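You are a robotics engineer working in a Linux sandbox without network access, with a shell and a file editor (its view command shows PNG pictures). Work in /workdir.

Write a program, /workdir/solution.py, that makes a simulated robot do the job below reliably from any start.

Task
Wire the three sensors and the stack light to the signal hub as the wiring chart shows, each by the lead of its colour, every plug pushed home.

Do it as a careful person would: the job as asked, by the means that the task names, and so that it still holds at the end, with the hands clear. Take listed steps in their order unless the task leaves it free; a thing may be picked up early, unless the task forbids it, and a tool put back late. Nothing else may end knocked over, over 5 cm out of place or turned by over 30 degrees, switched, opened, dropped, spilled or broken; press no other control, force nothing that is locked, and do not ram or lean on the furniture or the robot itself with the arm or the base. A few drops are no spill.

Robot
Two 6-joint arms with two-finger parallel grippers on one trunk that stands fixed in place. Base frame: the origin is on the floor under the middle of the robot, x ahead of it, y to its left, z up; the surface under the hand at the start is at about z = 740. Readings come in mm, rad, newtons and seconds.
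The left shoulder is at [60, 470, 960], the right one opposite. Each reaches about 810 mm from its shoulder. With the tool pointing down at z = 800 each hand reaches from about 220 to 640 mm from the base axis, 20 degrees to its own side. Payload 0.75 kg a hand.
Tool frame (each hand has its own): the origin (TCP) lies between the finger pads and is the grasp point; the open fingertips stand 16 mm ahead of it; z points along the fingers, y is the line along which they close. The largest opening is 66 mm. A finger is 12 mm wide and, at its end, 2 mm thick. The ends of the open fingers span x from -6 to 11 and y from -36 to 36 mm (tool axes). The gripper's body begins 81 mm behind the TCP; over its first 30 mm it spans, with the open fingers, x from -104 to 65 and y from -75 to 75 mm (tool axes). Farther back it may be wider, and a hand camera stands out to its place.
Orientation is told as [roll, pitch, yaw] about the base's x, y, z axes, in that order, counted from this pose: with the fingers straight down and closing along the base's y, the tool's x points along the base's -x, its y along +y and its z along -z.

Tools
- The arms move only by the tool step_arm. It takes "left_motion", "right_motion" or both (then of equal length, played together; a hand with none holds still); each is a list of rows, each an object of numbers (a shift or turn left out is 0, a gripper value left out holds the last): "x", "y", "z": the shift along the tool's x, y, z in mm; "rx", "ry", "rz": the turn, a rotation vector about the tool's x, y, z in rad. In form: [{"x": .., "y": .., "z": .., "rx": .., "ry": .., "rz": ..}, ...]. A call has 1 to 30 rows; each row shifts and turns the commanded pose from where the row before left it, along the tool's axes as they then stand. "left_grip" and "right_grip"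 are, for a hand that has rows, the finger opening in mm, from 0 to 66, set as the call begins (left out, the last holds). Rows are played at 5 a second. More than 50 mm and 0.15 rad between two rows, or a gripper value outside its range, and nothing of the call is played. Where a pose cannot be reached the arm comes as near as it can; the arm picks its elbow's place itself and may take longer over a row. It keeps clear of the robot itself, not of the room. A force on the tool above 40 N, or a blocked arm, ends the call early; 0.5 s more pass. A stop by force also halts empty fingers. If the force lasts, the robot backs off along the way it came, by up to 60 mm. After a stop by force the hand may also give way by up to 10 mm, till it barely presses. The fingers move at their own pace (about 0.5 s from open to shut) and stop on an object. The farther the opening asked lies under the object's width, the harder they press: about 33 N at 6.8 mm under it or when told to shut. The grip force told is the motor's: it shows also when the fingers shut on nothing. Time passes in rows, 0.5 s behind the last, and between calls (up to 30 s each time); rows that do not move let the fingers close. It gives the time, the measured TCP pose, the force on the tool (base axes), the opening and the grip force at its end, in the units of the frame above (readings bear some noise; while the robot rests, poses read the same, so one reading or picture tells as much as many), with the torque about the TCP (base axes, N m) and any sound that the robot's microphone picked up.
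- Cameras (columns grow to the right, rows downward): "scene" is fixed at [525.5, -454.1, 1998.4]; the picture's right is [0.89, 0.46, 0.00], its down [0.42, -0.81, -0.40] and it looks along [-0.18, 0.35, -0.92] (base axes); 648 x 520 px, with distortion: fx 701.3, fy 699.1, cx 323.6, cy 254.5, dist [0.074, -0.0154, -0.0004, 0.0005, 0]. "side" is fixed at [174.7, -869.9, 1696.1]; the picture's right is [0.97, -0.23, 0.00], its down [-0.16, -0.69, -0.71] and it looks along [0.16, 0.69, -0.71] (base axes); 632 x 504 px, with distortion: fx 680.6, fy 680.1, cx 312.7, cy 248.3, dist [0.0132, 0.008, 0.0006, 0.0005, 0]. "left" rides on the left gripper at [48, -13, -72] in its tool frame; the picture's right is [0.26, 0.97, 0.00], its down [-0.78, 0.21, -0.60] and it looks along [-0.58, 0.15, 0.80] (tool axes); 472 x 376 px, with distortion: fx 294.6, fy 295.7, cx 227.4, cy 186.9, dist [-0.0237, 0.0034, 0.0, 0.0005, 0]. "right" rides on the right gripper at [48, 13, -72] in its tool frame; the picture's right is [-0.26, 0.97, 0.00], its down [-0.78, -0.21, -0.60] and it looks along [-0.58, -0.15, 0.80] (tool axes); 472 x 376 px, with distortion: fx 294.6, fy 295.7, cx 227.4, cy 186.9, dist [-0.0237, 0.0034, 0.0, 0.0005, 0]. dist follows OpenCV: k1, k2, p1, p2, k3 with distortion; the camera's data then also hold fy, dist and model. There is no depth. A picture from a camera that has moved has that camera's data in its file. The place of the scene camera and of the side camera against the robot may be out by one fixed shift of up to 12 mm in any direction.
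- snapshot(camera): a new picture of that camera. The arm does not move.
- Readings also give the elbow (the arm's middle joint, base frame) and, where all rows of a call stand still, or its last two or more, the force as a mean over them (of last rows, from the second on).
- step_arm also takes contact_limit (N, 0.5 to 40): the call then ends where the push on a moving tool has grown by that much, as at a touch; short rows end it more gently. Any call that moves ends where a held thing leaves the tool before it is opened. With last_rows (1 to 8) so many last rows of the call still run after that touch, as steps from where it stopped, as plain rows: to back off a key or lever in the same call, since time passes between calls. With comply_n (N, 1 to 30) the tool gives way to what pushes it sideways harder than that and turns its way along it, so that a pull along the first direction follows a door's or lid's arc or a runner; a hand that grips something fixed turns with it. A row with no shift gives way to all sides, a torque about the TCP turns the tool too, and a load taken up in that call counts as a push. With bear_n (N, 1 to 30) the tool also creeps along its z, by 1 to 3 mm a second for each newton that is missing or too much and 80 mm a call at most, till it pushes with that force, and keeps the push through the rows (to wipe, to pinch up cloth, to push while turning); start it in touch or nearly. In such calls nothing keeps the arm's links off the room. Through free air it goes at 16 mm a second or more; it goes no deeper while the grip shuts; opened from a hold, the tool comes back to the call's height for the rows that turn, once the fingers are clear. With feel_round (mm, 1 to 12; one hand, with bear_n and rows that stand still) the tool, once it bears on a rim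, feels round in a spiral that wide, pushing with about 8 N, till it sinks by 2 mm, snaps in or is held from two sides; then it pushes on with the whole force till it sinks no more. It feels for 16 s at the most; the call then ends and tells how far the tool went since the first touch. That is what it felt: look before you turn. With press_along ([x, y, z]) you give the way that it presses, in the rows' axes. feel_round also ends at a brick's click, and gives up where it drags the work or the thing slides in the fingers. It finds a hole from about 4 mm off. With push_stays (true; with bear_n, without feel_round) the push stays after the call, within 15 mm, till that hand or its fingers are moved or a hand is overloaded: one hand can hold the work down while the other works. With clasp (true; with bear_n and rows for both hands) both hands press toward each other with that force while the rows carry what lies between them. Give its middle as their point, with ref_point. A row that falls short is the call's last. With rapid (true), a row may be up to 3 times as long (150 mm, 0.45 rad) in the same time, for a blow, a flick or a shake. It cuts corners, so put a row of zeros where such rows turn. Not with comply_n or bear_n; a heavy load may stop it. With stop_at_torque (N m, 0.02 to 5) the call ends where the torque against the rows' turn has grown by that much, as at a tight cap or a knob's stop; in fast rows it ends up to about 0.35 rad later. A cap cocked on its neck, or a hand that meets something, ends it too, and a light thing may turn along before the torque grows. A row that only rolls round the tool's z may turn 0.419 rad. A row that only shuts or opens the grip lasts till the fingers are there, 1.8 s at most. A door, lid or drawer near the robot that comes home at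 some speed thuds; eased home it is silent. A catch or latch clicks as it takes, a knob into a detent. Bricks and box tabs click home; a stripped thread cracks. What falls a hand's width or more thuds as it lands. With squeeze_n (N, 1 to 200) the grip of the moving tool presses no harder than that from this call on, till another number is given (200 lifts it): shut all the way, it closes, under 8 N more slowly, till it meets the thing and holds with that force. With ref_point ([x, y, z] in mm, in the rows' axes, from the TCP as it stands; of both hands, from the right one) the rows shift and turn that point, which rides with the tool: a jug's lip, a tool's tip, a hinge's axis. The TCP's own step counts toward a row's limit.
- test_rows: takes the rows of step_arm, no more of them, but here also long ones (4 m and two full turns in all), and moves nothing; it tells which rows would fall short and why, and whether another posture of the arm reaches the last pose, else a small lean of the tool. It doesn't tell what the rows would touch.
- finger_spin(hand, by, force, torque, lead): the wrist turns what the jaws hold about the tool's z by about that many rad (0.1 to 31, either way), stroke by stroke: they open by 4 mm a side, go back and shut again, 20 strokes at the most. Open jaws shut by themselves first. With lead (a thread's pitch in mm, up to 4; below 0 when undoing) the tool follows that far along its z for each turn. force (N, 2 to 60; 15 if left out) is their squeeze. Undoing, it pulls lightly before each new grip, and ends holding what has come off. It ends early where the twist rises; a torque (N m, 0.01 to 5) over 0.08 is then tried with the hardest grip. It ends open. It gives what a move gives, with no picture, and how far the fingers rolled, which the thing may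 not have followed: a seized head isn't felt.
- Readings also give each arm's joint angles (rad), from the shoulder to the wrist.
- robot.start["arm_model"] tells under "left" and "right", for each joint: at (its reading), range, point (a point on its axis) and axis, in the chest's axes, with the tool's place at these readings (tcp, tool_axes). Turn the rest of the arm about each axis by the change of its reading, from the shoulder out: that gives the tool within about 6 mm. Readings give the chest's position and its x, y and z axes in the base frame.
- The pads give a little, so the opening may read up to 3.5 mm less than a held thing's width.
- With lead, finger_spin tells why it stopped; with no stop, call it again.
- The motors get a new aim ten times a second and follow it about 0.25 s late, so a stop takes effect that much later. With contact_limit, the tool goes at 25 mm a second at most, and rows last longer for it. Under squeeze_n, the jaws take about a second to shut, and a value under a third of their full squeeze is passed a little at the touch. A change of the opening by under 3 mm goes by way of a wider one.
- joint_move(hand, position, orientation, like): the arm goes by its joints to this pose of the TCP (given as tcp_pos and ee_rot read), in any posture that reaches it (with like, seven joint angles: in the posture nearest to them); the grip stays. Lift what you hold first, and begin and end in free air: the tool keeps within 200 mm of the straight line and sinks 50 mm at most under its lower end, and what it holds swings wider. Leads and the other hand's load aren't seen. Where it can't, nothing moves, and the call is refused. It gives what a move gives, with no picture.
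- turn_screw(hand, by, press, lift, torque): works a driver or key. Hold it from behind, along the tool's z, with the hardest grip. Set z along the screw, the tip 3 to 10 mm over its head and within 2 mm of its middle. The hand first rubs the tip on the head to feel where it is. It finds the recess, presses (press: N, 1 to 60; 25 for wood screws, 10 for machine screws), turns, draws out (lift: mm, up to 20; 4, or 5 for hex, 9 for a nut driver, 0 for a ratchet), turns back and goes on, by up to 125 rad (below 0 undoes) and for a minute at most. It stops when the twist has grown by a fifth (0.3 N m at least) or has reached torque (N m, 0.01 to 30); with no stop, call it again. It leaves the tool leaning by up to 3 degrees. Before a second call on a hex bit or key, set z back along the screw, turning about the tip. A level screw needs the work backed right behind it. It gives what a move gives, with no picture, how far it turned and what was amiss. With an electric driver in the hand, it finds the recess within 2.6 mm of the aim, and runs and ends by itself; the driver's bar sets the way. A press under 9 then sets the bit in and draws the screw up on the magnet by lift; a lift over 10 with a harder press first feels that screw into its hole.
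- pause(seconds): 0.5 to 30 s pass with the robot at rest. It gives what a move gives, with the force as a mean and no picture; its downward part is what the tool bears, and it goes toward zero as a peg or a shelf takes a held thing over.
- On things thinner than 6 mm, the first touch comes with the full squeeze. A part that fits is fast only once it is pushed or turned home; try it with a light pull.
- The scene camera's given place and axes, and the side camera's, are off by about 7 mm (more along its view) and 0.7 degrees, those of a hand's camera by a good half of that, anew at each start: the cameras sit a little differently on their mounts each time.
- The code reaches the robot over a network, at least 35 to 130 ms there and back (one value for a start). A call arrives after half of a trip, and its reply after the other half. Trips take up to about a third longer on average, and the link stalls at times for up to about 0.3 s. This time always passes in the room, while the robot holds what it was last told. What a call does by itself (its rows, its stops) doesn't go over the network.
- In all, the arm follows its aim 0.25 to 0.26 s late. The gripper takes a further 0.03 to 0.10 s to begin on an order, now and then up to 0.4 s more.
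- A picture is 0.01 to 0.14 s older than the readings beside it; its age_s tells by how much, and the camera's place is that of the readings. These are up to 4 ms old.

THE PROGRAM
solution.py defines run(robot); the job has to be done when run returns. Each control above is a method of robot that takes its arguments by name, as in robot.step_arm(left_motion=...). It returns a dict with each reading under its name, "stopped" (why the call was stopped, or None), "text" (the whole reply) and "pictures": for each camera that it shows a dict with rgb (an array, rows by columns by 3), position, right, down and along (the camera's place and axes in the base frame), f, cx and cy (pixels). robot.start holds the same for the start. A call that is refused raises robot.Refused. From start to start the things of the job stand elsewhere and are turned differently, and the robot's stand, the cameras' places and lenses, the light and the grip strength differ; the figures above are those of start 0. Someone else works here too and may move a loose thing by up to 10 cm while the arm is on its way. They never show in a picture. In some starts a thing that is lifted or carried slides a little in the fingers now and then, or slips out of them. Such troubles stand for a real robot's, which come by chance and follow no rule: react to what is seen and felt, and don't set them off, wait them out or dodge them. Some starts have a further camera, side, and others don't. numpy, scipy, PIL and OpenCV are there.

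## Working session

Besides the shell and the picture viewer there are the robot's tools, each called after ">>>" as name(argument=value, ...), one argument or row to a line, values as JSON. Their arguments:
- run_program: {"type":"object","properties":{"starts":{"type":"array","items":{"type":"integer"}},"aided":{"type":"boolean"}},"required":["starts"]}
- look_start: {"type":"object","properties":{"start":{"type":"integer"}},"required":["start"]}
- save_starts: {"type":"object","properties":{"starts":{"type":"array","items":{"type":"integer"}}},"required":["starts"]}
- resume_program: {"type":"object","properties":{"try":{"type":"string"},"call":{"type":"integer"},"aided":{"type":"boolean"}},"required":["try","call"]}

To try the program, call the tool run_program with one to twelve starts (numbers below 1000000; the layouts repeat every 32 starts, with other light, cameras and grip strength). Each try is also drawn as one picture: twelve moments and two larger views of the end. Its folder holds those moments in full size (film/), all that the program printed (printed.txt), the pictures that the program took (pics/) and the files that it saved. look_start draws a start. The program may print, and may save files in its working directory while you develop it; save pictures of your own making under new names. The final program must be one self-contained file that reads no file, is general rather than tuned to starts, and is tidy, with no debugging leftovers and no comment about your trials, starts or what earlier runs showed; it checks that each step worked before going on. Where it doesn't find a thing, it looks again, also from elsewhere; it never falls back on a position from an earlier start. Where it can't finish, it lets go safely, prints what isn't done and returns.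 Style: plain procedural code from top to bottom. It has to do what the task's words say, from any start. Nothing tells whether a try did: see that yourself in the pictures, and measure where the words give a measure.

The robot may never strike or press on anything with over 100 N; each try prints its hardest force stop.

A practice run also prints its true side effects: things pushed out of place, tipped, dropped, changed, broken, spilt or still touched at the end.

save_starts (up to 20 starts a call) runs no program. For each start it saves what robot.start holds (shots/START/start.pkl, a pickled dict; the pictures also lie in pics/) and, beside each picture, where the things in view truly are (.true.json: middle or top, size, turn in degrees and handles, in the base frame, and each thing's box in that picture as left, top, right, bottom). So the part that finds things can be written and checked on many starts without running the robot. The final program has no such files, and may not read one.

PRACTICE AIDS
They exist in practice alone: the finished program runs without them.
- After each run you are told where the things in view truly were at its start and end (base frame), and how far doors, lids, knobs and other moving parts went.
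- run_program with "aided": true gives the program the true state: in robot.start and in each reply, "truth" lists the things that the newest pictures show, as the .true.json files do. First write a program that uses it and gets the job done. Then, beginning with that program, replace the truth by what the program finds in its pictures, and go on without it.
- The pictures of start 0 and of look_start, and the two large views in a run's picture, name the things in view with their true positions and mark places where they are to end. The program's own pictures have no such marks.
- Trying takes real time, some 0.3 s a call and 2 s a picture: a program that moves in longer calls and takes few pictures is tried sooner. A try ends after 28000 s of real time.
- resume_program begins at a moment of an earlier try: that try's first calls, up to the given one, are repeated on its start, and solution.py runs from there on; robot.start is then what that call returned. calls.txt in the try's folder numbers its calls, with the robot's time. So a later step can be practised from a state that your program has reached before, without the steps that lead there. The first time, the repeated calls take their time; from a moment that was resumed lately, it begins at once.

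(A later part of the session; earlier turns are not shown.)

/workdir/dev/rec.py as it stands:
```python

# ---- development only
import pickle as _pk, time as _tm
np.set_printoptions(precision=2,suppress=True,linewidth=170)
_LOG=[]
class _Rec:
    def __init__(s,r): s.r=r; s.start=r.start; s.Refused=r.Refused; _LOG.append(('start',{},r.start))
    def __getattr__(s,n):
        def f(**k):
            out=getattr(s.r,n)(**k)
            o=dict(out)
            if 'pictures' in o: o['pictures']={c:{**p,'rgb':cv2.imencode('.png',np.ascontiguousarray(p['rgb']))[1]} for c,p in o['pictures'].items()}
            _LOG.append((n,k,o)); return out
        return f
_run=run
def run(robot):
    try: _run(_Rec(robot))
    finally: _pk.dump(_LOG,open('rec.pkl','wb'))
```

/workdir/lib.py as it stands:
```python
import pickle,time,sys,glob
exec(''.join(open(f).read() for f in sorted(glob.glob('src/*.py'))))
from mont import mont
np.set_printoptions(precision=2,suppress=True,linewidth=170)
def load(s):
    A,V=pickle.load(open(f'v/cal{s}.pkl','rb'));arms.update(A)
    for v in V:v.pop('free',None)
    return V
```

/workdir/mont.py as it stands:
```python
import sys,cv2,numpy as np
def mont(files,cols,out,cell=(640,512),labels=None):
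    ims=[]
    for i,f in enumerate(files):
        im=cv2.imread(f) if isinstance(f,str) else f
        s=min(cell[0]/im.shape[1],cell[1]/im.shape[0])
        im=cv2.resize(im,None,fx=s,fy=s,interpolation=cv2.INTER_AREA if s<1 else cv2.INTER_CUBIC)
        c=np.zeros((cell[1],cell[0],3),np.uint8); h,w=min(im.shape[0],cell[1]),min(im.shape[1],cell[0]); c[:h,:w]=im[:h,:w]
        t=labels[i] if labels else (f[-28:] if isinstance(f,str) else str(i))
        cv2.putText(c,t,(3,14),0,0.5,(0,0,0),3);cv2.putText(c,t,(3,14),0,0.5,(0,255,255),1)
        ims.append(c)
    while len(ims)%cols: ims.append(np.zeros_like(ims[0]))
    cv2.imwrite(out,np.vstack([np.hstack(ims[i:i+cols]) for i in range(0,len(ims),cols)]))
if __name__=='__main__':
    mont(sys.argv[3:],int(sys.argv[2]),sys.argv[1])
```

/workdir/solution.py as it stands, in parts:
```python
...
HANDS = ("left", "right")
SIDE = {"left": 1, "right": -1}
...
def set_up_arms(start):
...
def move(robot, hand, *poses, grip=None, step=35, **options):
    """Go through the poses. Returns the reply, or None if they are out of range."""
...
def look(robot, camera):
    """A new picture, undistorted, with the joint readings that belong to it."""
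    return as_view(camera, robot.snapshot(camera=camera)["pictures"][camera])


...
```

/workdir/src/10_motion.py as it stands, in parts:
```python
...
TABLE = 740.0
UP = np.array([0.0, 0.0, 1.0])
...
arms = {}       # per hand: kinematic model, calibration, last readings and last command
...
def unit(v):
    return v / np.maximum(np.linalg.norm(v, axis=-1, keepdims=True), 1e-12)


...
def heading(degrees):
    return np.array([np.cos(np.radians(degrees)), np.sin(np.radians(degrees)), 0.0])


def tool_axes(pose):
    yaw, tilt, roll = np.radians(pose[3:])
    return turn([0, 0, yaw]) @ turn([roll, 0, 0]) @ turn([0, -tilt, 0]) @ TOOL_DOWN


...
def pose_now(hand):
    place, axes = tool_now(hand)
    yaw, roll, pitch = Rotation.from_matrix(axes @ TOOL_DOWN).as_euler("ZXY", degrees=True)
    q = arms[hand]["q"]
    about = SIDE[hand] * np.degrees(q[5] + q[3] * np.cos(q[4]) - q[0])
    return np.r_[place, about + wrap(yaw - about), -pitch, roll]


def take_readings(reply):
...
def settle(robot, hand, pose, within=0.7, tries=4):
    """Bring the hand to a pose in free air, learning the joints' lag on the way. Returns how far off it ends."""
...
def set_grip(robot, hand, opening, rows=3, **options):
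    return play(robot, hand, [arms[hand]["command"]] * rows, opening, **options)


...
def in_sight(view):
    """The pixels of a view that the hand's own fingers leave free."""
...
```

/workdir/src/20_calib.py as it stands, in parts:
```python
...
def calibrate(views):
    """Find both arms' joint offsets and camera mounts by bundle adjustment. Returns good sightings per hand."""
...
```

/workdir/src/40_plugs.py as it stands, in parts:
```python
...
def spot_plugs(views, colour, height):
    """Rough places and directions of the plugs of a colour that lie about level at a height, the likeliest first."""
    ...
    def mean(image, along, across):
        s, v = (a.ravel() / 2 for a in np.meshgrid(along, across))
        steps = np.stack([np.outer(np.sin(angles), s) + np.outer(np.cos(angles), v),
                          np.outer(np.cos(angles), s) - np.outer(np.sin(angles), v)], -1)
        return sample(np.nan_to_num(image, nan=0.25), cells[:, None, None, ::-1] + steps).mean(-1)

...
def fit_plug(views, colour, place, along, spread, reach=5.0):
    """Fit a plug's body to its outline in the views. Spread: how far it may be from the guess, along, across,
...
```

View /workdir/v/a.png

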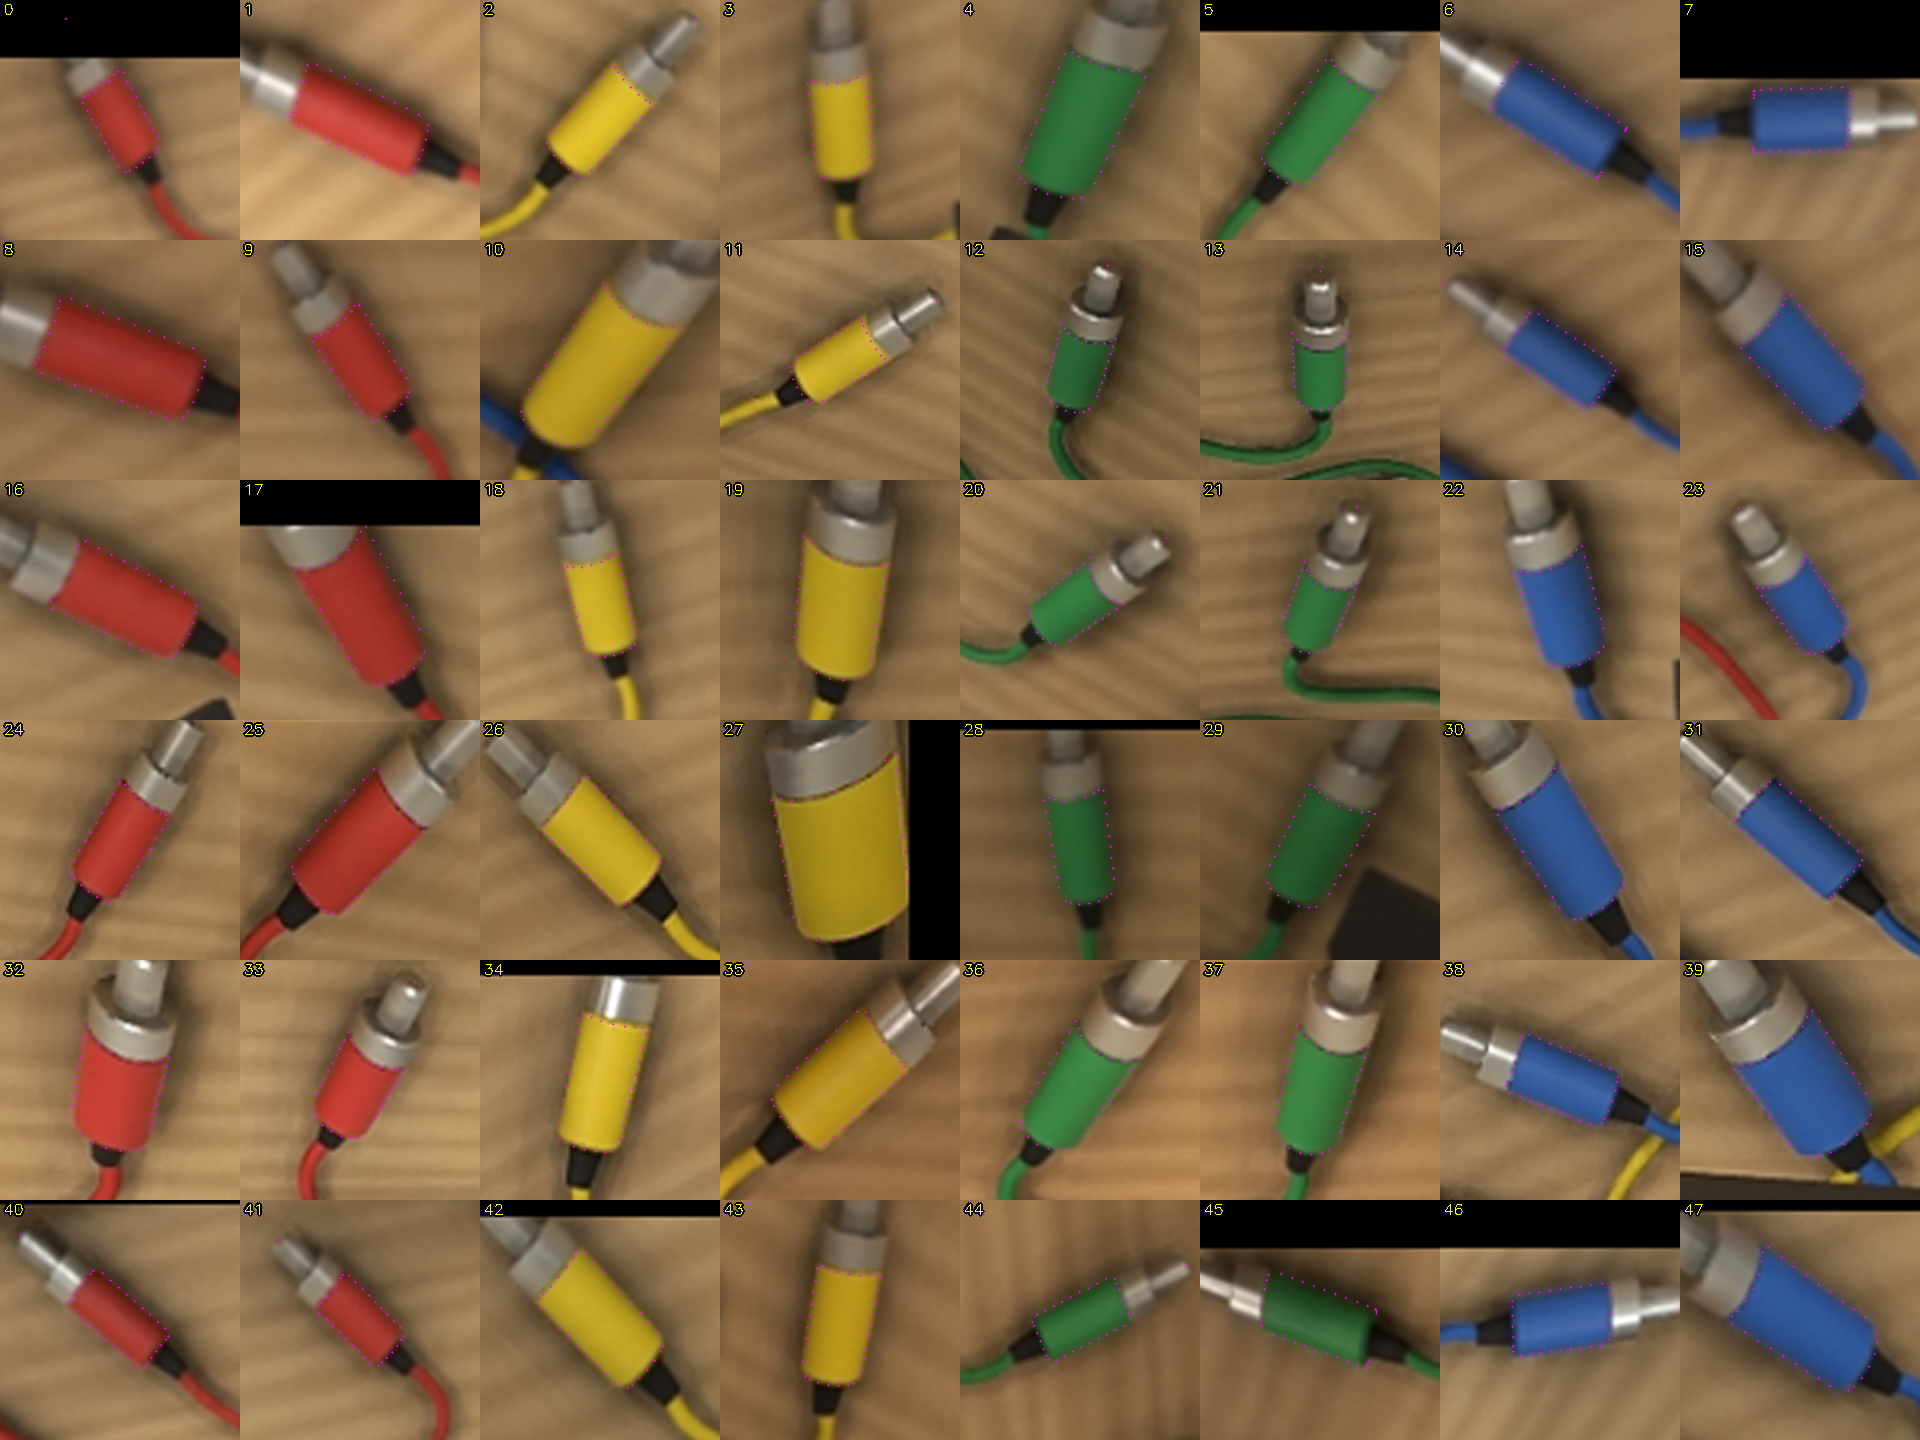

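```bash
cd /workdir; cat >> src/10_motion.py <<'E'


def on_plane(view, image, corner, across, down, size):
    """What a view shows on a grid in space, and how much that counts: nothing where hidden, more where near."""
    to_pixels = view["lens"] @ view["axes"].T @ np.array([across, down, corner - view["place"]]).T
    depth = (to_pixels[2, 0] * np.arange(size[0]) + to_pixels[2, 1] * np.arange(size[1])[:, None] + to_pixels[2, 2])
    values, free = (cv2.warpPerspective(np.asarray(source, np.float32), to_pixels, size, flags=cv2.INTER_LINEAR | cv2.WARP_INVERSE_MAP)
                    for source in (image, in_sight(view)))
    return values, np.float32((free > 0.99) & (depth > 30)) * np.float32(200 / np.maximum(depth, 100)) ** 3


def blend(views, image_of, *grid):
    """The weighted mean of several views on a grid in space, NaN where none sees it."""
    layers = [on_plane(view, image_of(view), *grid) for view in views]
    weights = sum(weight for _, weight in layers)
    total = sum((values.T * weight.T).T for values, weight in layers)
    return (total.T / np.where(weights > 0, weights, np.nan).T).T


def grey_of(view):
    if "grey" not in view:
        view["grey"] = view["rgb"].astype(np.float32).mean(2)
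    return view["grey"]
E
cat > src/30_row.py <<'E'


# ---------------------------------------------------------------- seeing the sockets

SOCKETS = np.array([245.0, 165, 75, 25, -25, -75, -165, -245])      # along the row of boxes, from left to right
HUB, DEVICES = [2, 3, 4, 5], [0, 1, 6, 7]
SOCKET_HEIGHT = 45.0


def roundness(image, scale):
    """For each pixel, the share of the brightness pattern within 13 mm that is made of rings around it."""
    span = np.arange(-int(13 / scale), int(13 / scale) + 1) * scale
    radius = np.hypot(span, span[:, None])
    known = np.isfinite(image)
    image = np.sqrt(np.where(known, image, 0)).astype(np.float32)
    rings = [np.float32(np.maximum(1 - np.abs(radius - r) / 1.5, 0)) for r in np.arange(1.5, 12.1, 1.5)]
    means = np.array([cv2.filter2D(image, -1, ring / ring.sum()) for ring in rings])
    disc = sum(ring / ring.sum() for ring in rings) / len(rings)
    spread = cv2.filter2D(image ** 2, -1, disc) - means.mean(0) ** 2
    return means.var(0) / (spread + 0.05) * (cv2.filter2D(np.float32(known), -1, disc) > 0.98)


def facing_views(views, place, inward, least=0.45):
    return [view for view in views if unit(place - view["place"]) @ inward > least]


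def find_row(views):
    """The middle of the row of sockets, the heading into them, and how round each socket looks."""
    xs, ys = np.arange(360, 640, 2.0), np.arange(480, -480, -1.0)
    ahead = [view for view in views if view["axes"][0, 2] > 0.3]
    volume = np.array([roundness(blend(ahead, grey_of, np.array([x, ys[0], TABLE + SOCKET_HEIGHT + 22]), [0, -1, 0], -UP,
                                       (len(ys), 45)), 1.0)[13:-13] for x in xs])
    scores = ndimage.maximum_filter(volume, (2, 3, 3))
    best = -1, None, None, None
    for yaw in np.arange(-20, 20.1, 0.5):
        shifts = np.round(np.outer(SOCKETS, heading(yaw + 90)[:2]) / [-2, 1]).astype(int)
        each = [np.roll(scores, shift, (0, 2)) for shift in shifts]
        total = sum(each)
        i, k, j = np.unravel_index(total.argmax(), total.shape)
        if total[i, k, j] > best[0]:
            best = total[i, k, j], np.array([xs[i], ys[j], TABLE + SOCKET_HEIGHT + 9 - k]), yaw, [e[i, k, j] for e in each]
    return best[1:]


def fit_socket(views, place, yaw, reach=5.0):
    """The place near a guess about which the views show rings best, and how round it looks."""
    inward, left = heading(yaw), heading(yaw + 90)
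    views, scale = facing_views(views, place, inward), 0.5
    half = int((reach + 13) / scale)
    depths, volume = np.arange(-reach, reach + 0.1, scale), []
    for depth in depths:
        grid = place + depth * inward + half * scale * (left + UP), -scale * left, -scale * UP, (2 * half + 1,) * 2
        total, weights = 0, 1e-9
        for view in views:
            values, weight = on_plane(view, grey_of(view), *grid)
            if weight[half - 24:half + 25, half - 24:half + 25].min() > 0:
                total = total + weight[half, half] * roundness(np.where(weight > 0, values, np.nan), scale)
                weights += weight[half, half]
        volume.append((np.zeros(grid[3]) + total / weights)[26:-26, 26:-26])
    volume = np.array(volume)
    peak = np.array(ndimage.center_of_mass(np.maximum(volume - 0.93 * volume.max(), 0) + 1e-12)) * scale - reach
    return place + peak @ np.array([inward, -UP, -left]), volume.max()
E
cat > t4.py <<'E'
exec(open('lib.py').read())
for s in range(6):
  V=load(s);W=V[:13]+V[17:30]
  t=time.time();c,yaw,sc=find_row(W);print(s,c,yaw,np.array(sc),'%.1f'%(time.time()-t))
  for k,d in enumerate(SOCKETS):
    g=c+d*heading(yaw+90);t=time.time()
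    o=[fit_socket(vs,g,yaw) for vs in (W,V[:13],V[17:30])]
    print('    ',k,*['%s %.2f'%(p-g,q) for p,q in o],'%.1f'%(time.time()-t))
E
python t4.py
```

```text
0 [458.   3. 788.] 1.0 [0.87 0.9  0.7  0.68 0.69 0.7  0.9  0.91] 7.8
     0 [ 2.39 -0.15 -1.71] 0.85 [0. 0. 0.] 0.00 [ 2.39 -0.15 -1.71] 0.85 2.4
     1 [ 1.73 -0.49 -1.35] 0.87 [ 0.94 -1.34 -0.67] 0.89 [ 1.67 -0.48 -1.31] 0.87 2.3
     2 [-0.07 -0.61 -0.17] 0.60 [-1.36  0.21 -2.43] 0.64 [-0.02 -0.66 -0.28] 0.60 3.0
     3 [ 0.15 -0.54 -0.37] 0.66 [ 0.75 -0.37 -0.98] 0.67 [-0.34 -0.72  0.14] 0.66 1.9
     4 [-0.19 -0.66 -0.34] 0.68 [-0.06 -0.6  -0.55] 0.70 [-0.38 -0.7  -0.07] 0.67 1.8
     5 [-1.42 -0.35  0.71] 0.65 [-1.44 -0.23  0.71] 0.65 [ 0.09 -0.92 -0.9 ] 0.68 2.9
     6 [-1.35 -0.43 -0.12] 0.88 [-1.35 -0.43 -0.12] 0.88 [0. 0. 0.] 0.00 2.5
     7 [-2.42 -0.48  0.25] 0.88 [-2.42 -0.48  0.25] 0.88 [0. 0. 0.] 0.00 2.4
1 [ 504. -102.  788.] 0.0 [0.89 0.9  0.74 0.74 0.74 0.75 0.91 0.91] 7.4
     0 [-0.73  0.08 -0.32] 0.83 [0. 0. 0.] 0.00 [-0.73  0.08 -0.32] 0.83 2.8
     1 [-1.02 -0.02  0.12] 0.86 [0. 0. 0.] 0.00 [-1.02 -0.02  0.12] 0.86 2.2
     2 [-1.6   0.03  0.46] 0.63 [-1.79  0.18  0.77] 0.66 [-1.43 -0.1   0.21] 0.60 2.1
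     3 [-2.45 -0.07  0.85] 0.65 [-2.53 -0.04  0.92] 0.66 [ 1.36 -0.47 -2.25] 0.64 2.3
     4 [-1.46 -0.33  0.36] 0.62 [-1.46 -0.33  0.36] 0.62 [0. 0. 0.] 0.00 2.5
     5 [-2.34 -0.49  0.73] 0.65 [-2.34 -0.49  0.73] 0.65 [0. 0. 0.] 0.00 2.6
     6 [-3.14 -0.42  1.26] 0.84 [-3.14 -0.42  1.26] 0.84 [0. 0. 0.] 0.00 2.3
     7 [-3.9  -0.    1.42] 0.90 [-3.9  -0.    1.42] 0.90 [0. 0. 0.] 0.00 1.7
2 [502. -50. 787.] 0.0 [0.89 0.9  0.72 0.74 0.74 0.73 0.9  0.91] 8.0
     0 [-0.35  0.01  0.01] 0.85 [0. 0. 0.] 0.00 [-0.35  0.01  0.01] 0.85 2.9
     1 [-1.11  0.06  0.6 ] 0.88 [0. 0. 0.] 0.00 [-1.11  0.06  0.6 ] 0.88 2.7
     2 [-2.3  -0.06  1.37] 0.64 [-0.98  0.17  0.27] 0.67 [-2.36 -0.09  1.45] 0.63 2.7
     3 [-1.97  0.17  1.05] 0.69 [-1.62  0.1   0.73] 0.70 [-2.29  0.16  1.35] 0.68 2.1
     4 [-1.12 -0.29  0.39] 0.61 [-1.15 -0.4   0.47] 0.61 [-0.83  0.13 -0.16] 0.68 3.7
     5 [-1.35 -0.48  0.6 ] 0.59 [-1.35 -0.48  0.6 ] 0.59 [0. 0. 0.] 0.00 3.0
     6 [-1.34 -0.66  0.51] 0.85 [-1.34 -0.66  0.51] 0.85 [0. 0. 0.] 0.00 2.6
     7 [-2.13 -0.56  0.57] 0.88 [-2.13 -0.56  0.57] 0.88 [0. 0. 0.] 0.00 2.6
3 [500. -50. 791.] 0.0 [0.88 0.9  0.72 0.71 0.71 0.69 0.9  0.9 ] 8.3
     0 [ 2.72  0.04 -3.02] 0.86 [0. 0. 0.] 0.00 [ 2.72  0.04 -3.02] 0.86 3.0
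     1 [ 2.19 -0.   -2.58] 0.89 [0. 0. 0.] 0.00 [ 2.19 -0.   -2.58] 0.89 2.7
     2 [ 0.56 -0.06 -1.4 ] 0.64 [ 1.68 -0.13 -2.2 ] 0.62 [ 0.45  0.14 -1.39] 0.67 2.4
     3 [ 1.25 -0.13 -1.89] 0.66 [ 1.31 -0.17 -1.96] 0.60 [ 1.25 -0.01 -1.83] 0.72 2.4
     4 [ 1.93 -0.2  -2.31] 0.59 [ 1.93 -0.24 -2.27] 0.56 [ 2.29 -0.02 -2.72] 0.73 3.5
     5 [ 1.31 -0.37 -1.94] 0.56 [ 1.31 -0.37 -1.94] 0.56 [0. 0. 0.] 0.00 3.2
     6 [ 1.25 -0.56 -1.79] 0.85 [ 1.25 -0.56 -1.79] 0.85 [0. 0. 0.] 0.00 3.0
     7 [ 0.81 -0.45 -1.53] 0.86 [ 0.81 -0.45 -1.53] 0.86 [0. 0. 0.] 0.00 2.8
4 [506.   1. 788.] 0.0 [0.88 0.9  0.69 0.69 0.71 0.7  0.89 0.9 ] 7.6
     0 [ 1.   -0.6  -1.36] 0.86 [0. 0. 0.] 0.00 [ 1.   -0.6  -1.36] 0.86 2.5
     1 [ 1.15 -0.56 -1.62] 0.88 [0. 0. 0.] 0.00 [ 1.15 -0.56 -1.62] 0.88 2.5
     2 [ 1.12 -0.47 -1.49] 0.63 [ 1.34 -0.24 -1.43] 0.63 [ 1.09 -0.57 -1.58] 0.64 3.2
     3 [ 1.24 -0.63 -1.63] 0.64 [ 2.3  -0.45 -2.34] 0.64 [ 0.73 -0.79 -1.43] 0.67 2.3
     4 [ 1.5  -0.63 -2.01] 0.66 [ 1.22 -0.42 -1.66] 0.64 [ 1.89 -0.74 -2.44] 0.69 2.4
     5 [ 0.66 -0.55 -1.78] 0.61 [ 0.65 -0.53 -1.84] 0.59 [ 1.13 -0.68 -1.91] 0.68 3.1
     6 [ 1.64 -0.48 -2.64] 0.87 [ 1.64 -0.48 -2.64] 0.87 [0. 0. 0.] 0.00 2.6
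     7 [ 1.29 -0.65 -2.64] 0.87 [ 1.29 -0.65 -2.64] 0.87 [0. 0. 0.] 0.00 2.6
5 [416. -50. 785.] -0.5 [0.86 0.88 0.65 0.69 0.69 0.7  0.88 0.89] 7.7
     0 [-1.39 -0.41 -1.31] 0.82 [ 3.54  4.97 -5.  ] 0.69 [-1.39 -0.41 -1.31] 0.82 2.1
     1 [-1.17 -0.53 -1.07] 0.85 [-0.84 -0.05 -1.18] 0.89 [-1.05 -0.55 -1.24] 0.85 2.1
     2 [-0.94 -0.43 -0.55] 0.57 [-0.89 -0.29 -0.88] 0.55 [-1.19 -0.62  0.05] 0.63 2.3
     3 [-0.56 -0.45 -0.67] 0.58 [-0.52 -0.36 -0.92] 0.59 [-0.53 -0.58 -0.47] 0.60 2.5
     4 [ 0.05 -0.5  -0.74] 0.62 [-0.14 -0.47 -0.65] 0.62 [ 0.35 -0.64 -0.89] 0.63 2.7
     5 [ 0.52 -0.38 -0.96] 0.59 [ 0.32 -0.4  -0.9 ] 0.59 [ 0.53 -0.1  -0.19] 0.70 2.1
     6 [ 1.6  -0.68 -1.77] 0.86 [ 1.6  -0.68 -1.77] 0.86 [0. 0. 0.] 0.00 1.7
     7 [ 2.11 -0.64 -1.4 ] 0.87 [ 2.11 -0.64 -1.4 ] 0.87 [0. 0. 0.] 0.00 1.6
```

```bash
cd /workdir; cat > dev/e5.py <<'E'

def dump(name,x): _pk.dump(x,open(name,'wb'))
def slim(V): return [{k:v[k] for k in v if k in('camera','lens','place','axes','rgb','q','gap','tool')} for v in V]
def run(robot):
    set_up_arms(robot.start)
    V=[]
    def go(h,*c,**k):
        r=move(robot,h,*[np.array(x,float) for x in c],**k)
        if r is None: print('no reach',h,c)
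        elif r['stopped']: print('stopped',h,c,r['stopped'])
        return r
    park={h:[200,SIDE[h]*430,1030,0,0,0] for h in HANDS}
    go('left',park['left'])
    for h in('right','left'):
        s=SIDE[h]
        for c in [[270,0,1020,0,0,0],[270,150,1020,0,0,0],[270,300,1020,0,0,0],[300,300,940,20,15,0],[300,180,940,-15,25,0],[300,50,940,10,30,0],[310,-40,920,-10,5,0],[310,80,880,0,20,25],[310,200,880,0,10,-25],[320,260,880,30,30,0],[330,300,960,70,10,0],[330,100,980,130,0,0],[330,100,980,-60,0,0]]:
            c=np.array(c,float)*[1,s,1,-s,1,s]
            go(h,c); V.append(look(robot,h))
        go(h,park[h])
    print(calibrate(V))
    c,yaw,sc=find_row(V);print(c,yaw)
    S=[c+d*heading(yaw+90) for d in SOCKETS]
    for h,ks in(('right',[4,5,6,7]),('left',[3,2,1,0])):
        for k in ks:
            for back,up,tilt in ((75,60,15),(70,15,42)) [::1 if k%2 else -1]:
                go(h,np.r_[S[k]-back*heading(yaw)+up*UP,yaw,tilt,0]);V.append(look(robot,h))
        go(h,np.r_[S[k]-120*heading(yaw)+150*UP,yaw,10,0],park[h])
    print(calibrate(V))
    S=[fit_socket(V,p,yaw)[0] for p in S];print(np.array(S))
    P={c:spot_plugs(V[:26],c,748)[:2] for c in PURITY}
    dump('S.pkl',(arms,slim(V),S,yaw,P))
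E
cat > mk.sh <<'E'
cat src/[0-8]*.py "$@" dev/rec.py > solution.py
E
sh mk.sh dev/e5.py
```

```text
(no output)
```

>>> run_program(
  starts=[0,5],
)

```text
start 0: the program ran to its end; ended at 130 s after 89 calls; force stops 0; side effects: none; picture: runs/007_start0/film.png
truly, at the start (base frame, mm): yellow lead middle [426.0, 60.0, 743.0]; yellow plug middle [357.0, 77.0, 747.0], turned 76.0 degrees; yellow plug middle [341.0, 15.0, 747.0], turned 76.0 degrees; green lead middle [412.0, 253.0, 743.0]; green plug middle [312.0, 295.0, 747.0], turned 101.0 degrees; green plug middle [324.0, 232.0, 747.0], turned 101.0 degrees; red lead middle [372.0, -246.0, 743.0]; red plug middle [258.0, -254.0, 747.0], turned 110.0 degrees; red plug middle [280.0, -314.0, 747.0], turned 110.0 degrees; blue lead middle [390.0, -77.0, 743.0]; blue plug middle [273.0, -65.0, 747.0], turned 116.0 degrees; blue plug middle [301.0, -123.0, 747.0], turned 116.0 degrees; wiring chart middle [677.0, 7.0, 873.0], turned -81.0 degrees
truly, at the end (base frame, mm): yellow lead middle [426.0, 60.0, 743.0]; yellow plug middle [357.0, 77.0, 747.0], turned 76.0 degrees; yellow plug middle [341.0, 15.0, 747.0], turned 76.0 degrees; green lead middle [412.0, 253.0, 743.0]; green plug middle [312.0, 295.0, 747.0], turned 101.0 degrees; green plug middle [324.0, 232.0, 747.0], turned 101.0 degrees; red lead middle [372.0, -246.0, 743.0]; red plug middle [258.0, -254.0, 747.0], turned 110.0 degrees; red plug middle [280.0, -314.0, 747.0], turned 110.0 degrees; blue lead middle [390.0, -77.0, 743.0]; blue plug middle [273.0, -65.0, 747.0], turned 116.0 degrees; blue plug middle [301.0, -123.0, 747.0], turned 116.0 degrees; red wiping cloth middle [380.0, 648.0, 756.0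], its own corners [[272.0, 686.0, 742.0], [272.0, 614.0, 741.0], [479.0, 564.0, 761.0], [378.0, 723.0, 748.0]], 35% lying open; knurled clamp ring middle [505.0, -540.0, 756.0], turned 90.0 degrees
{'left': 1500, 'right': 1376}
[458.   3. 789.] 0.5
{'left': 2130, 'right': 1788}
[[ 455.5   247.18  787.53]
 [ 456.51  167.03  787.32]
 [ 457.07   77.    788.02]
 [ 457.59   27.01  788.12]
 [ 458.01  -22.77  788.52]
 [ 458.03  -72.63  788.89]
 [ 459.09 -162.5   788.47]
 [ 459.08 -242.57  789.25]]

start 5: the program ran to its end; ended at 129 s after 89 calls; force stops 0; side effects: none; picture: runs/007_start5/film.png
truly, at the start (base frame, mm): yellow lead middle [377.0, 27.0, 743.0]; yellow plug middle [292.0, 42.0, 747.0], turned 109.0 degrees; yellow plug middle [313.0, -19.0, 747.0], turned 109.0 degrees; green lead middle [356.0, 192.0, 743.0]; green plug middle [252.0, 202.0, 747.0], turned 102.0 degrees; green plug middle [265.0, 140.0, 747.0], turned 102.0 degrees; red lead middle [349.0, -270.0, 743.0]; red plug middle [239.0, -254.0, 747.0], turned 121.0 degrees; red plug middle [272.0, -309.0, 747.0], turned 121.0 degrees; blue lead middle [365.0, -126.0, 743.0]; blue plug middle [273.0, -120.0, 747.0], turned 124.0 degrees; blue plug middle [308.0, -173.0, 747.0], turned 124.0 degrees; wiring chart middle [625.0, 62.0, 873.0], turned -82.0 degrees
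truly, at the end (base frame, mm): yellow lead middle [377.0, 27.0, 743.0]; yellow plug middle [292.0, 42.0, 747.0], turned 109.0 degrees; yellow plug middle [313.0, -19.0, 747.0], turned 109.0 degrees; green lead middle [356.0, 192.0, 743.0]; green plug middle [252.0, 202.0, 747.0], turned 102.0 degrees; green plug middle [265.0, 140.0, 747.0], turned 102.0 degrees; red lead middle [349.0, -270.0, 743.0]; red plug middle [239.0, -254.0, 747.0], turned 121.0 degrees; red plug middle [272.0, -309.0, 747.0], turned 121.0 degrees; blue lead middle [365.0, -126.0, 743.0]; blue plug middle [273.0, -120.0, 747.0], turned 124.0 degrees; blue plug middle [308.0, -173.0, 747.0], turned 124.0 degrees; red wiping cloth middle [330.0, 598.0, 756.0], its own corners [[222.0, 636.0, 742.0], [222.0, 564.0, 741.0], [429.0, 514.0, 761.0], [328.0, 673.0, 748.0]], 35% lying open; knurled clamp ring middle [455.0, -590.0, 756.0], turned 90.0 degrees
{'left': 1948, 'right': 1283}
[418. -50. 784.] 0.0
{'left': 2400, 'right': 1489}
[[ 416.28  194.48  783.8 ]
 [ 415.66  114.38  784.32]
 [ 415.74   24.48  784.23]
 [ 415.59  -25.54  784.5 ]
 [ 415.54  -75.43  784.62]
 [ 415.48 -125.44  784.56]
 [ 415.71 -215.56  784.27]
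 [ 415.58 -295.37  784.44]]
```

```bash
cd /workdir; cat > dev/common.py <<'E'

def dump(name,x): _pk.dump(x,open(name,'wb'))
def slim(V): return [{k:v[k] for k in v if k in('camera','lens','place','axes','rgb','q','gap','tool')} for v in V]
def go(robot,h,*c,**k):
    r=move(robot,h,*[np.array(x,float) for x in c],**k)
    if r is None: print('no reach',h,c)
    elif r['stopped']: print('stopped',h,c,r['stopped'])
    return r
def hd(v): return np.degrees(np.arctan2(v[1],v[0]))
E
cat > dev/e6.py <<'E'
def run(robot):
    A,V,S,yaw,P=_pk.load(open('/workdir/runs/007_start0/S.pkl','rb'));arms.update(A);take_readings(robot.start)
    h,col,k='left','green',1
    p=min(P[col],key=lambda p:p['place'][1]);W=[]
    y=hd(p['along'])%360-360
    tilt=15;G=np.array([3.5,0,10.])
    def pose_for(point,y,tilt,roll=0):
        po=np.r_[point,y,tilt,roll];po[:3]-=tool_axes(po)@G;return po
    go(robot,h,np.r_[p['place'][:2],950,y/2,0,0],pose_for(p['place']+110*UP-40*p['along'],y,tilt));W.append(look(robot,h))
    go(robot,h,pose_for(p['place']+50*UP,y,tilt),grip=34);W.append(look(robot,h))
    f=fit_plug(W,col,p['place'],p['along'],np.array([5,5,5,.3,.1]));print(p,f)
    y=hd(f['along'])%360-360
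    g=pose_for(f['place']-3*f['along'],y,tilt)
    print(settle(robot,h,g+[0,0,18,0,0,0]),pose_now(h)-g);W.append(look(robot,h))
    print(settle(robot,h,g),pose_now(h)-g,arms[h]['force']);W.append(look(robot,h))
    r=set_grip(robot,h,0,5);print(r['text']);W.append(look(robot,h));print(pose_now(h)-g)
    def held(v):
        pl,ax=v['tool'];al=ax@tool_axes(g).T@f['along'];pc=pl+ax@tool_axes(g).T@(f['place']-g[:3])
        o=fit_plug([v],col,pc,al,np.array([3,1,3,.02,.2]),3);print('held',ax.T@(o['place']-pl),ax.T@o['along'],o['fit'],v['gap']);return ax.T@(o['place']-pl),ax.T@o['along']
    print('exp',tool_axes(g).T@(f['place']-g[:3]),tool_axes(g).T@f['along'])
    held(W[-1])
    go(robot,h,g+[0,0,60,0,0,0]);W.append(look(robot,h));held(W[-1])
    I=heading(yaw)
    go(robot,h,pose_for(S[k]-110*I+50*UP,yaw,tilt));W.append(look(robot,h));held(W[-1])
    pre=pose_for(S[k]-(TIP+3+25)*I,yaw,tilt)
    go(robot,h,pre);print(settle(robot,h,pre),pose_now(h)-pre);W.append(look(robot,h));held(W[-1])
    pre=pose_for(S[k]-(TIP+3+5)*I,yaw,tilt)
    print(settle(robot,h,pre),pose_now(h)-pre);W.append(look(robot,h));held(W[-1])
    print(arms[h]['lag']*1000)
    dump('S.pkl',(arms,slim(W),S,yaw,pre))
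E
sh mk.sh dev/common.py dev/e6.py
```

```text
(no output)
```

>>> resume_program(
  try="007_start0",
  call=89,
  aided=true,
)

```text
start 0: the program ran to its end; ended at 167 s after 31 calls; force stops 0; side effects: green lead b is still touched; picture: runs/008_start0/film.png
truly, at the start (base frame, mm): yellow lead middle [426.0, 60.0, 743.0]; yellow plug middle [357.0, 77.0, 747.0], turned 76.0 degrees; yellow plug middle [341.0, 15.0, 747.0], turned 76.0 degrees; green lead middle [412.0, 253.0, 743.0]; green plug middle [312.0, 295.0, 747.0], turned 101.0 degrees; green plug middle [324.0, 232.0, 747.0], turned 101.0 degrees; red lead middle [372.0, -246.0, 743.0]; red plug middle [258.0, -254.0, 747.0], turned 110.0 degrees; red plug middle [280.0, -314.0, 747.0], turned 110.0 degrees; blue lead middle [390.0, -77.0, 743.0]; blue plug middle [273.0, -65.0, 747.0], turned 116.0 degrees; blue plug middle [301.0, -123.0, 747.0], turned 116.0 degrees; wiring chart middle [677.0, 7.0, 873.0], turned -81.0 degrees
truly, at the end (base frame, mm): yellow lead middle [426.0, 60.0, 743.0]; yellow plug middle [357.0, 77.0, 747.0], turned 76.0 degrees; yellow plug middle [341.0, 15.0, 747.0], turned 76.0 degrees; green lead middle [366.0, 303.0, 754.0]; green plug middle [232.0, 385.0, 746.0], turned 90.0 degrees; green plug middle [420.0, 163.0, 785.0], turned -90.0 degrees; red lead middle [372.0, -246.0, 743.0]; red plug middle [258.0, -254.0, 747.0], turned 110.0 degrees; red plug middle [280.0, -314.0, 747.0], turned 110.0 degrees; blue lead middle [390.0, -77.0, 743.0]; blue plug middle [273.0, -65.0, 747.0], turned 116.0 degrees; blue plug middle [301.0, -123.0, 747.0], turned 116.0 degrees; wiring chart middle [677.0, 7.0, 873.0],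 turned -81.0 degrees; yellow tray middle [655.0, 505.0, 755.0], turned -90.0 degrees; knurled clamp ring middle [505.0, -540.0, 756.0], turned 90.0 degrees
{'place': array([332., 234., 748.]), 'along': array([-0.98, -0.17,  0.  ]), 'score': np.float32(1.1658448)} {'place': array([328.32, 233.01, 747.2 ]), 'along': array([-0.96, -0.2 , -0.18]), 'fit': np.float64(1.0)}
1.0574819104224578 [-0.09 -1.01 17.7  -0.21 -0.14  0.2 ]
1.2562187035730998 [ 0.71  0.04  1.03  0.1  -0.07  0.05] [ 2.9  0.8 13.8]
t: 148.8
left_tcp_pos: [330.0, 230.2, 755.7]
left_ee_rot: [-0.016, -0.239, -2.953]
left_ft_force: [5.3, 0.0, 13.6]
left_mean force: [3.33, -0.02, 13.01]
left_torque: [0.13, 0.15, -0.01]
left_finger_gap: 13.6
left_grip_force: 33.1
left_joint angles: [0.635, 0.55, 0.0, 1.92, 0.216, 0.859, -2.477]
left_elbow: [229.4, 347.0, 1185.7]
right_tcp_pos: [194.4, -437.7, 1026.3]
right_ee_rot: [-0.017, 0.009, -0.004]
right_ft_force: [1.0, 1.6, -0.2]
right_mean force: [1.32, 0.64, -0.08]
right_torque: [0.0, -0.03, 0.0]
right_finger_gap: 66.0
right_grip_force: 0.0
right_joint angles: [0.258, -0.742, 0.0, 2.297, -0.016, 1.6, 0.26]
right_elbow: [-94.3, -509.3, 1218.8]
left joints allow a turn about the tool's z of: [0.524, -5.411]
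chest position: [-0.1, -0.2, 959.9]
chest axes: [[1.0, 0.0, 0.0001], [0.0, 1.0, 0.0001], [-0.0001, -0.0001, 1.0]]
[ 0.63 -0.65  0.83  0.24 -0.18  0.16]
exp [ 0.79  0.   11.3 ] [-0.9  -0.    0.43]
held [-0.8   0.36 12.61] [-0.97  0.    0.24] 1.0 13.6
held [-1.17  0.43 12.68] [-0.96 -0.    0.28] 1.0 13.6
held [-0.22  0.14 11.69] [-0.95 -0.03  0.3 ] 1.0 13.6
1.1028325851285057 [-0.34  0.98 -0.37  0.06 -0.06  0.24]
held [-0.31  0.19 11.89] [-0.96 -0.02  0.3 ] 1.0 13.6
1.4928353722729033 [-0.62 -1.27 -0.5   0.16  0.16  0.07]
held [ 0.1   0.12 10.98] [-0.95 -0.01  0.32] 0.9375 13.6
[[ -2.21 -34.92   0.26  -2.03  -8.15   6.29]
 [  3.04  11.09  15.55  -0.18   0.9    8.54]]
```

```bash
cd /workdir; cat > t_w.py <<'E'
import pickle,sys
from mont import mont
W=pickle.load(open(sys.argv[1],'rb'))[1]
a,b=(int(sys.argv[2]),int(sys.argv[3])) if len(sys.argv)>2 else (0,12)
mont([v['rgb'][:,:,::-1] for v in W[a:b]],4,'v/a.png',cell=(472,376))
E
python t_w.py runs/008_start0/S.pkl
```

```text
(no output)
```

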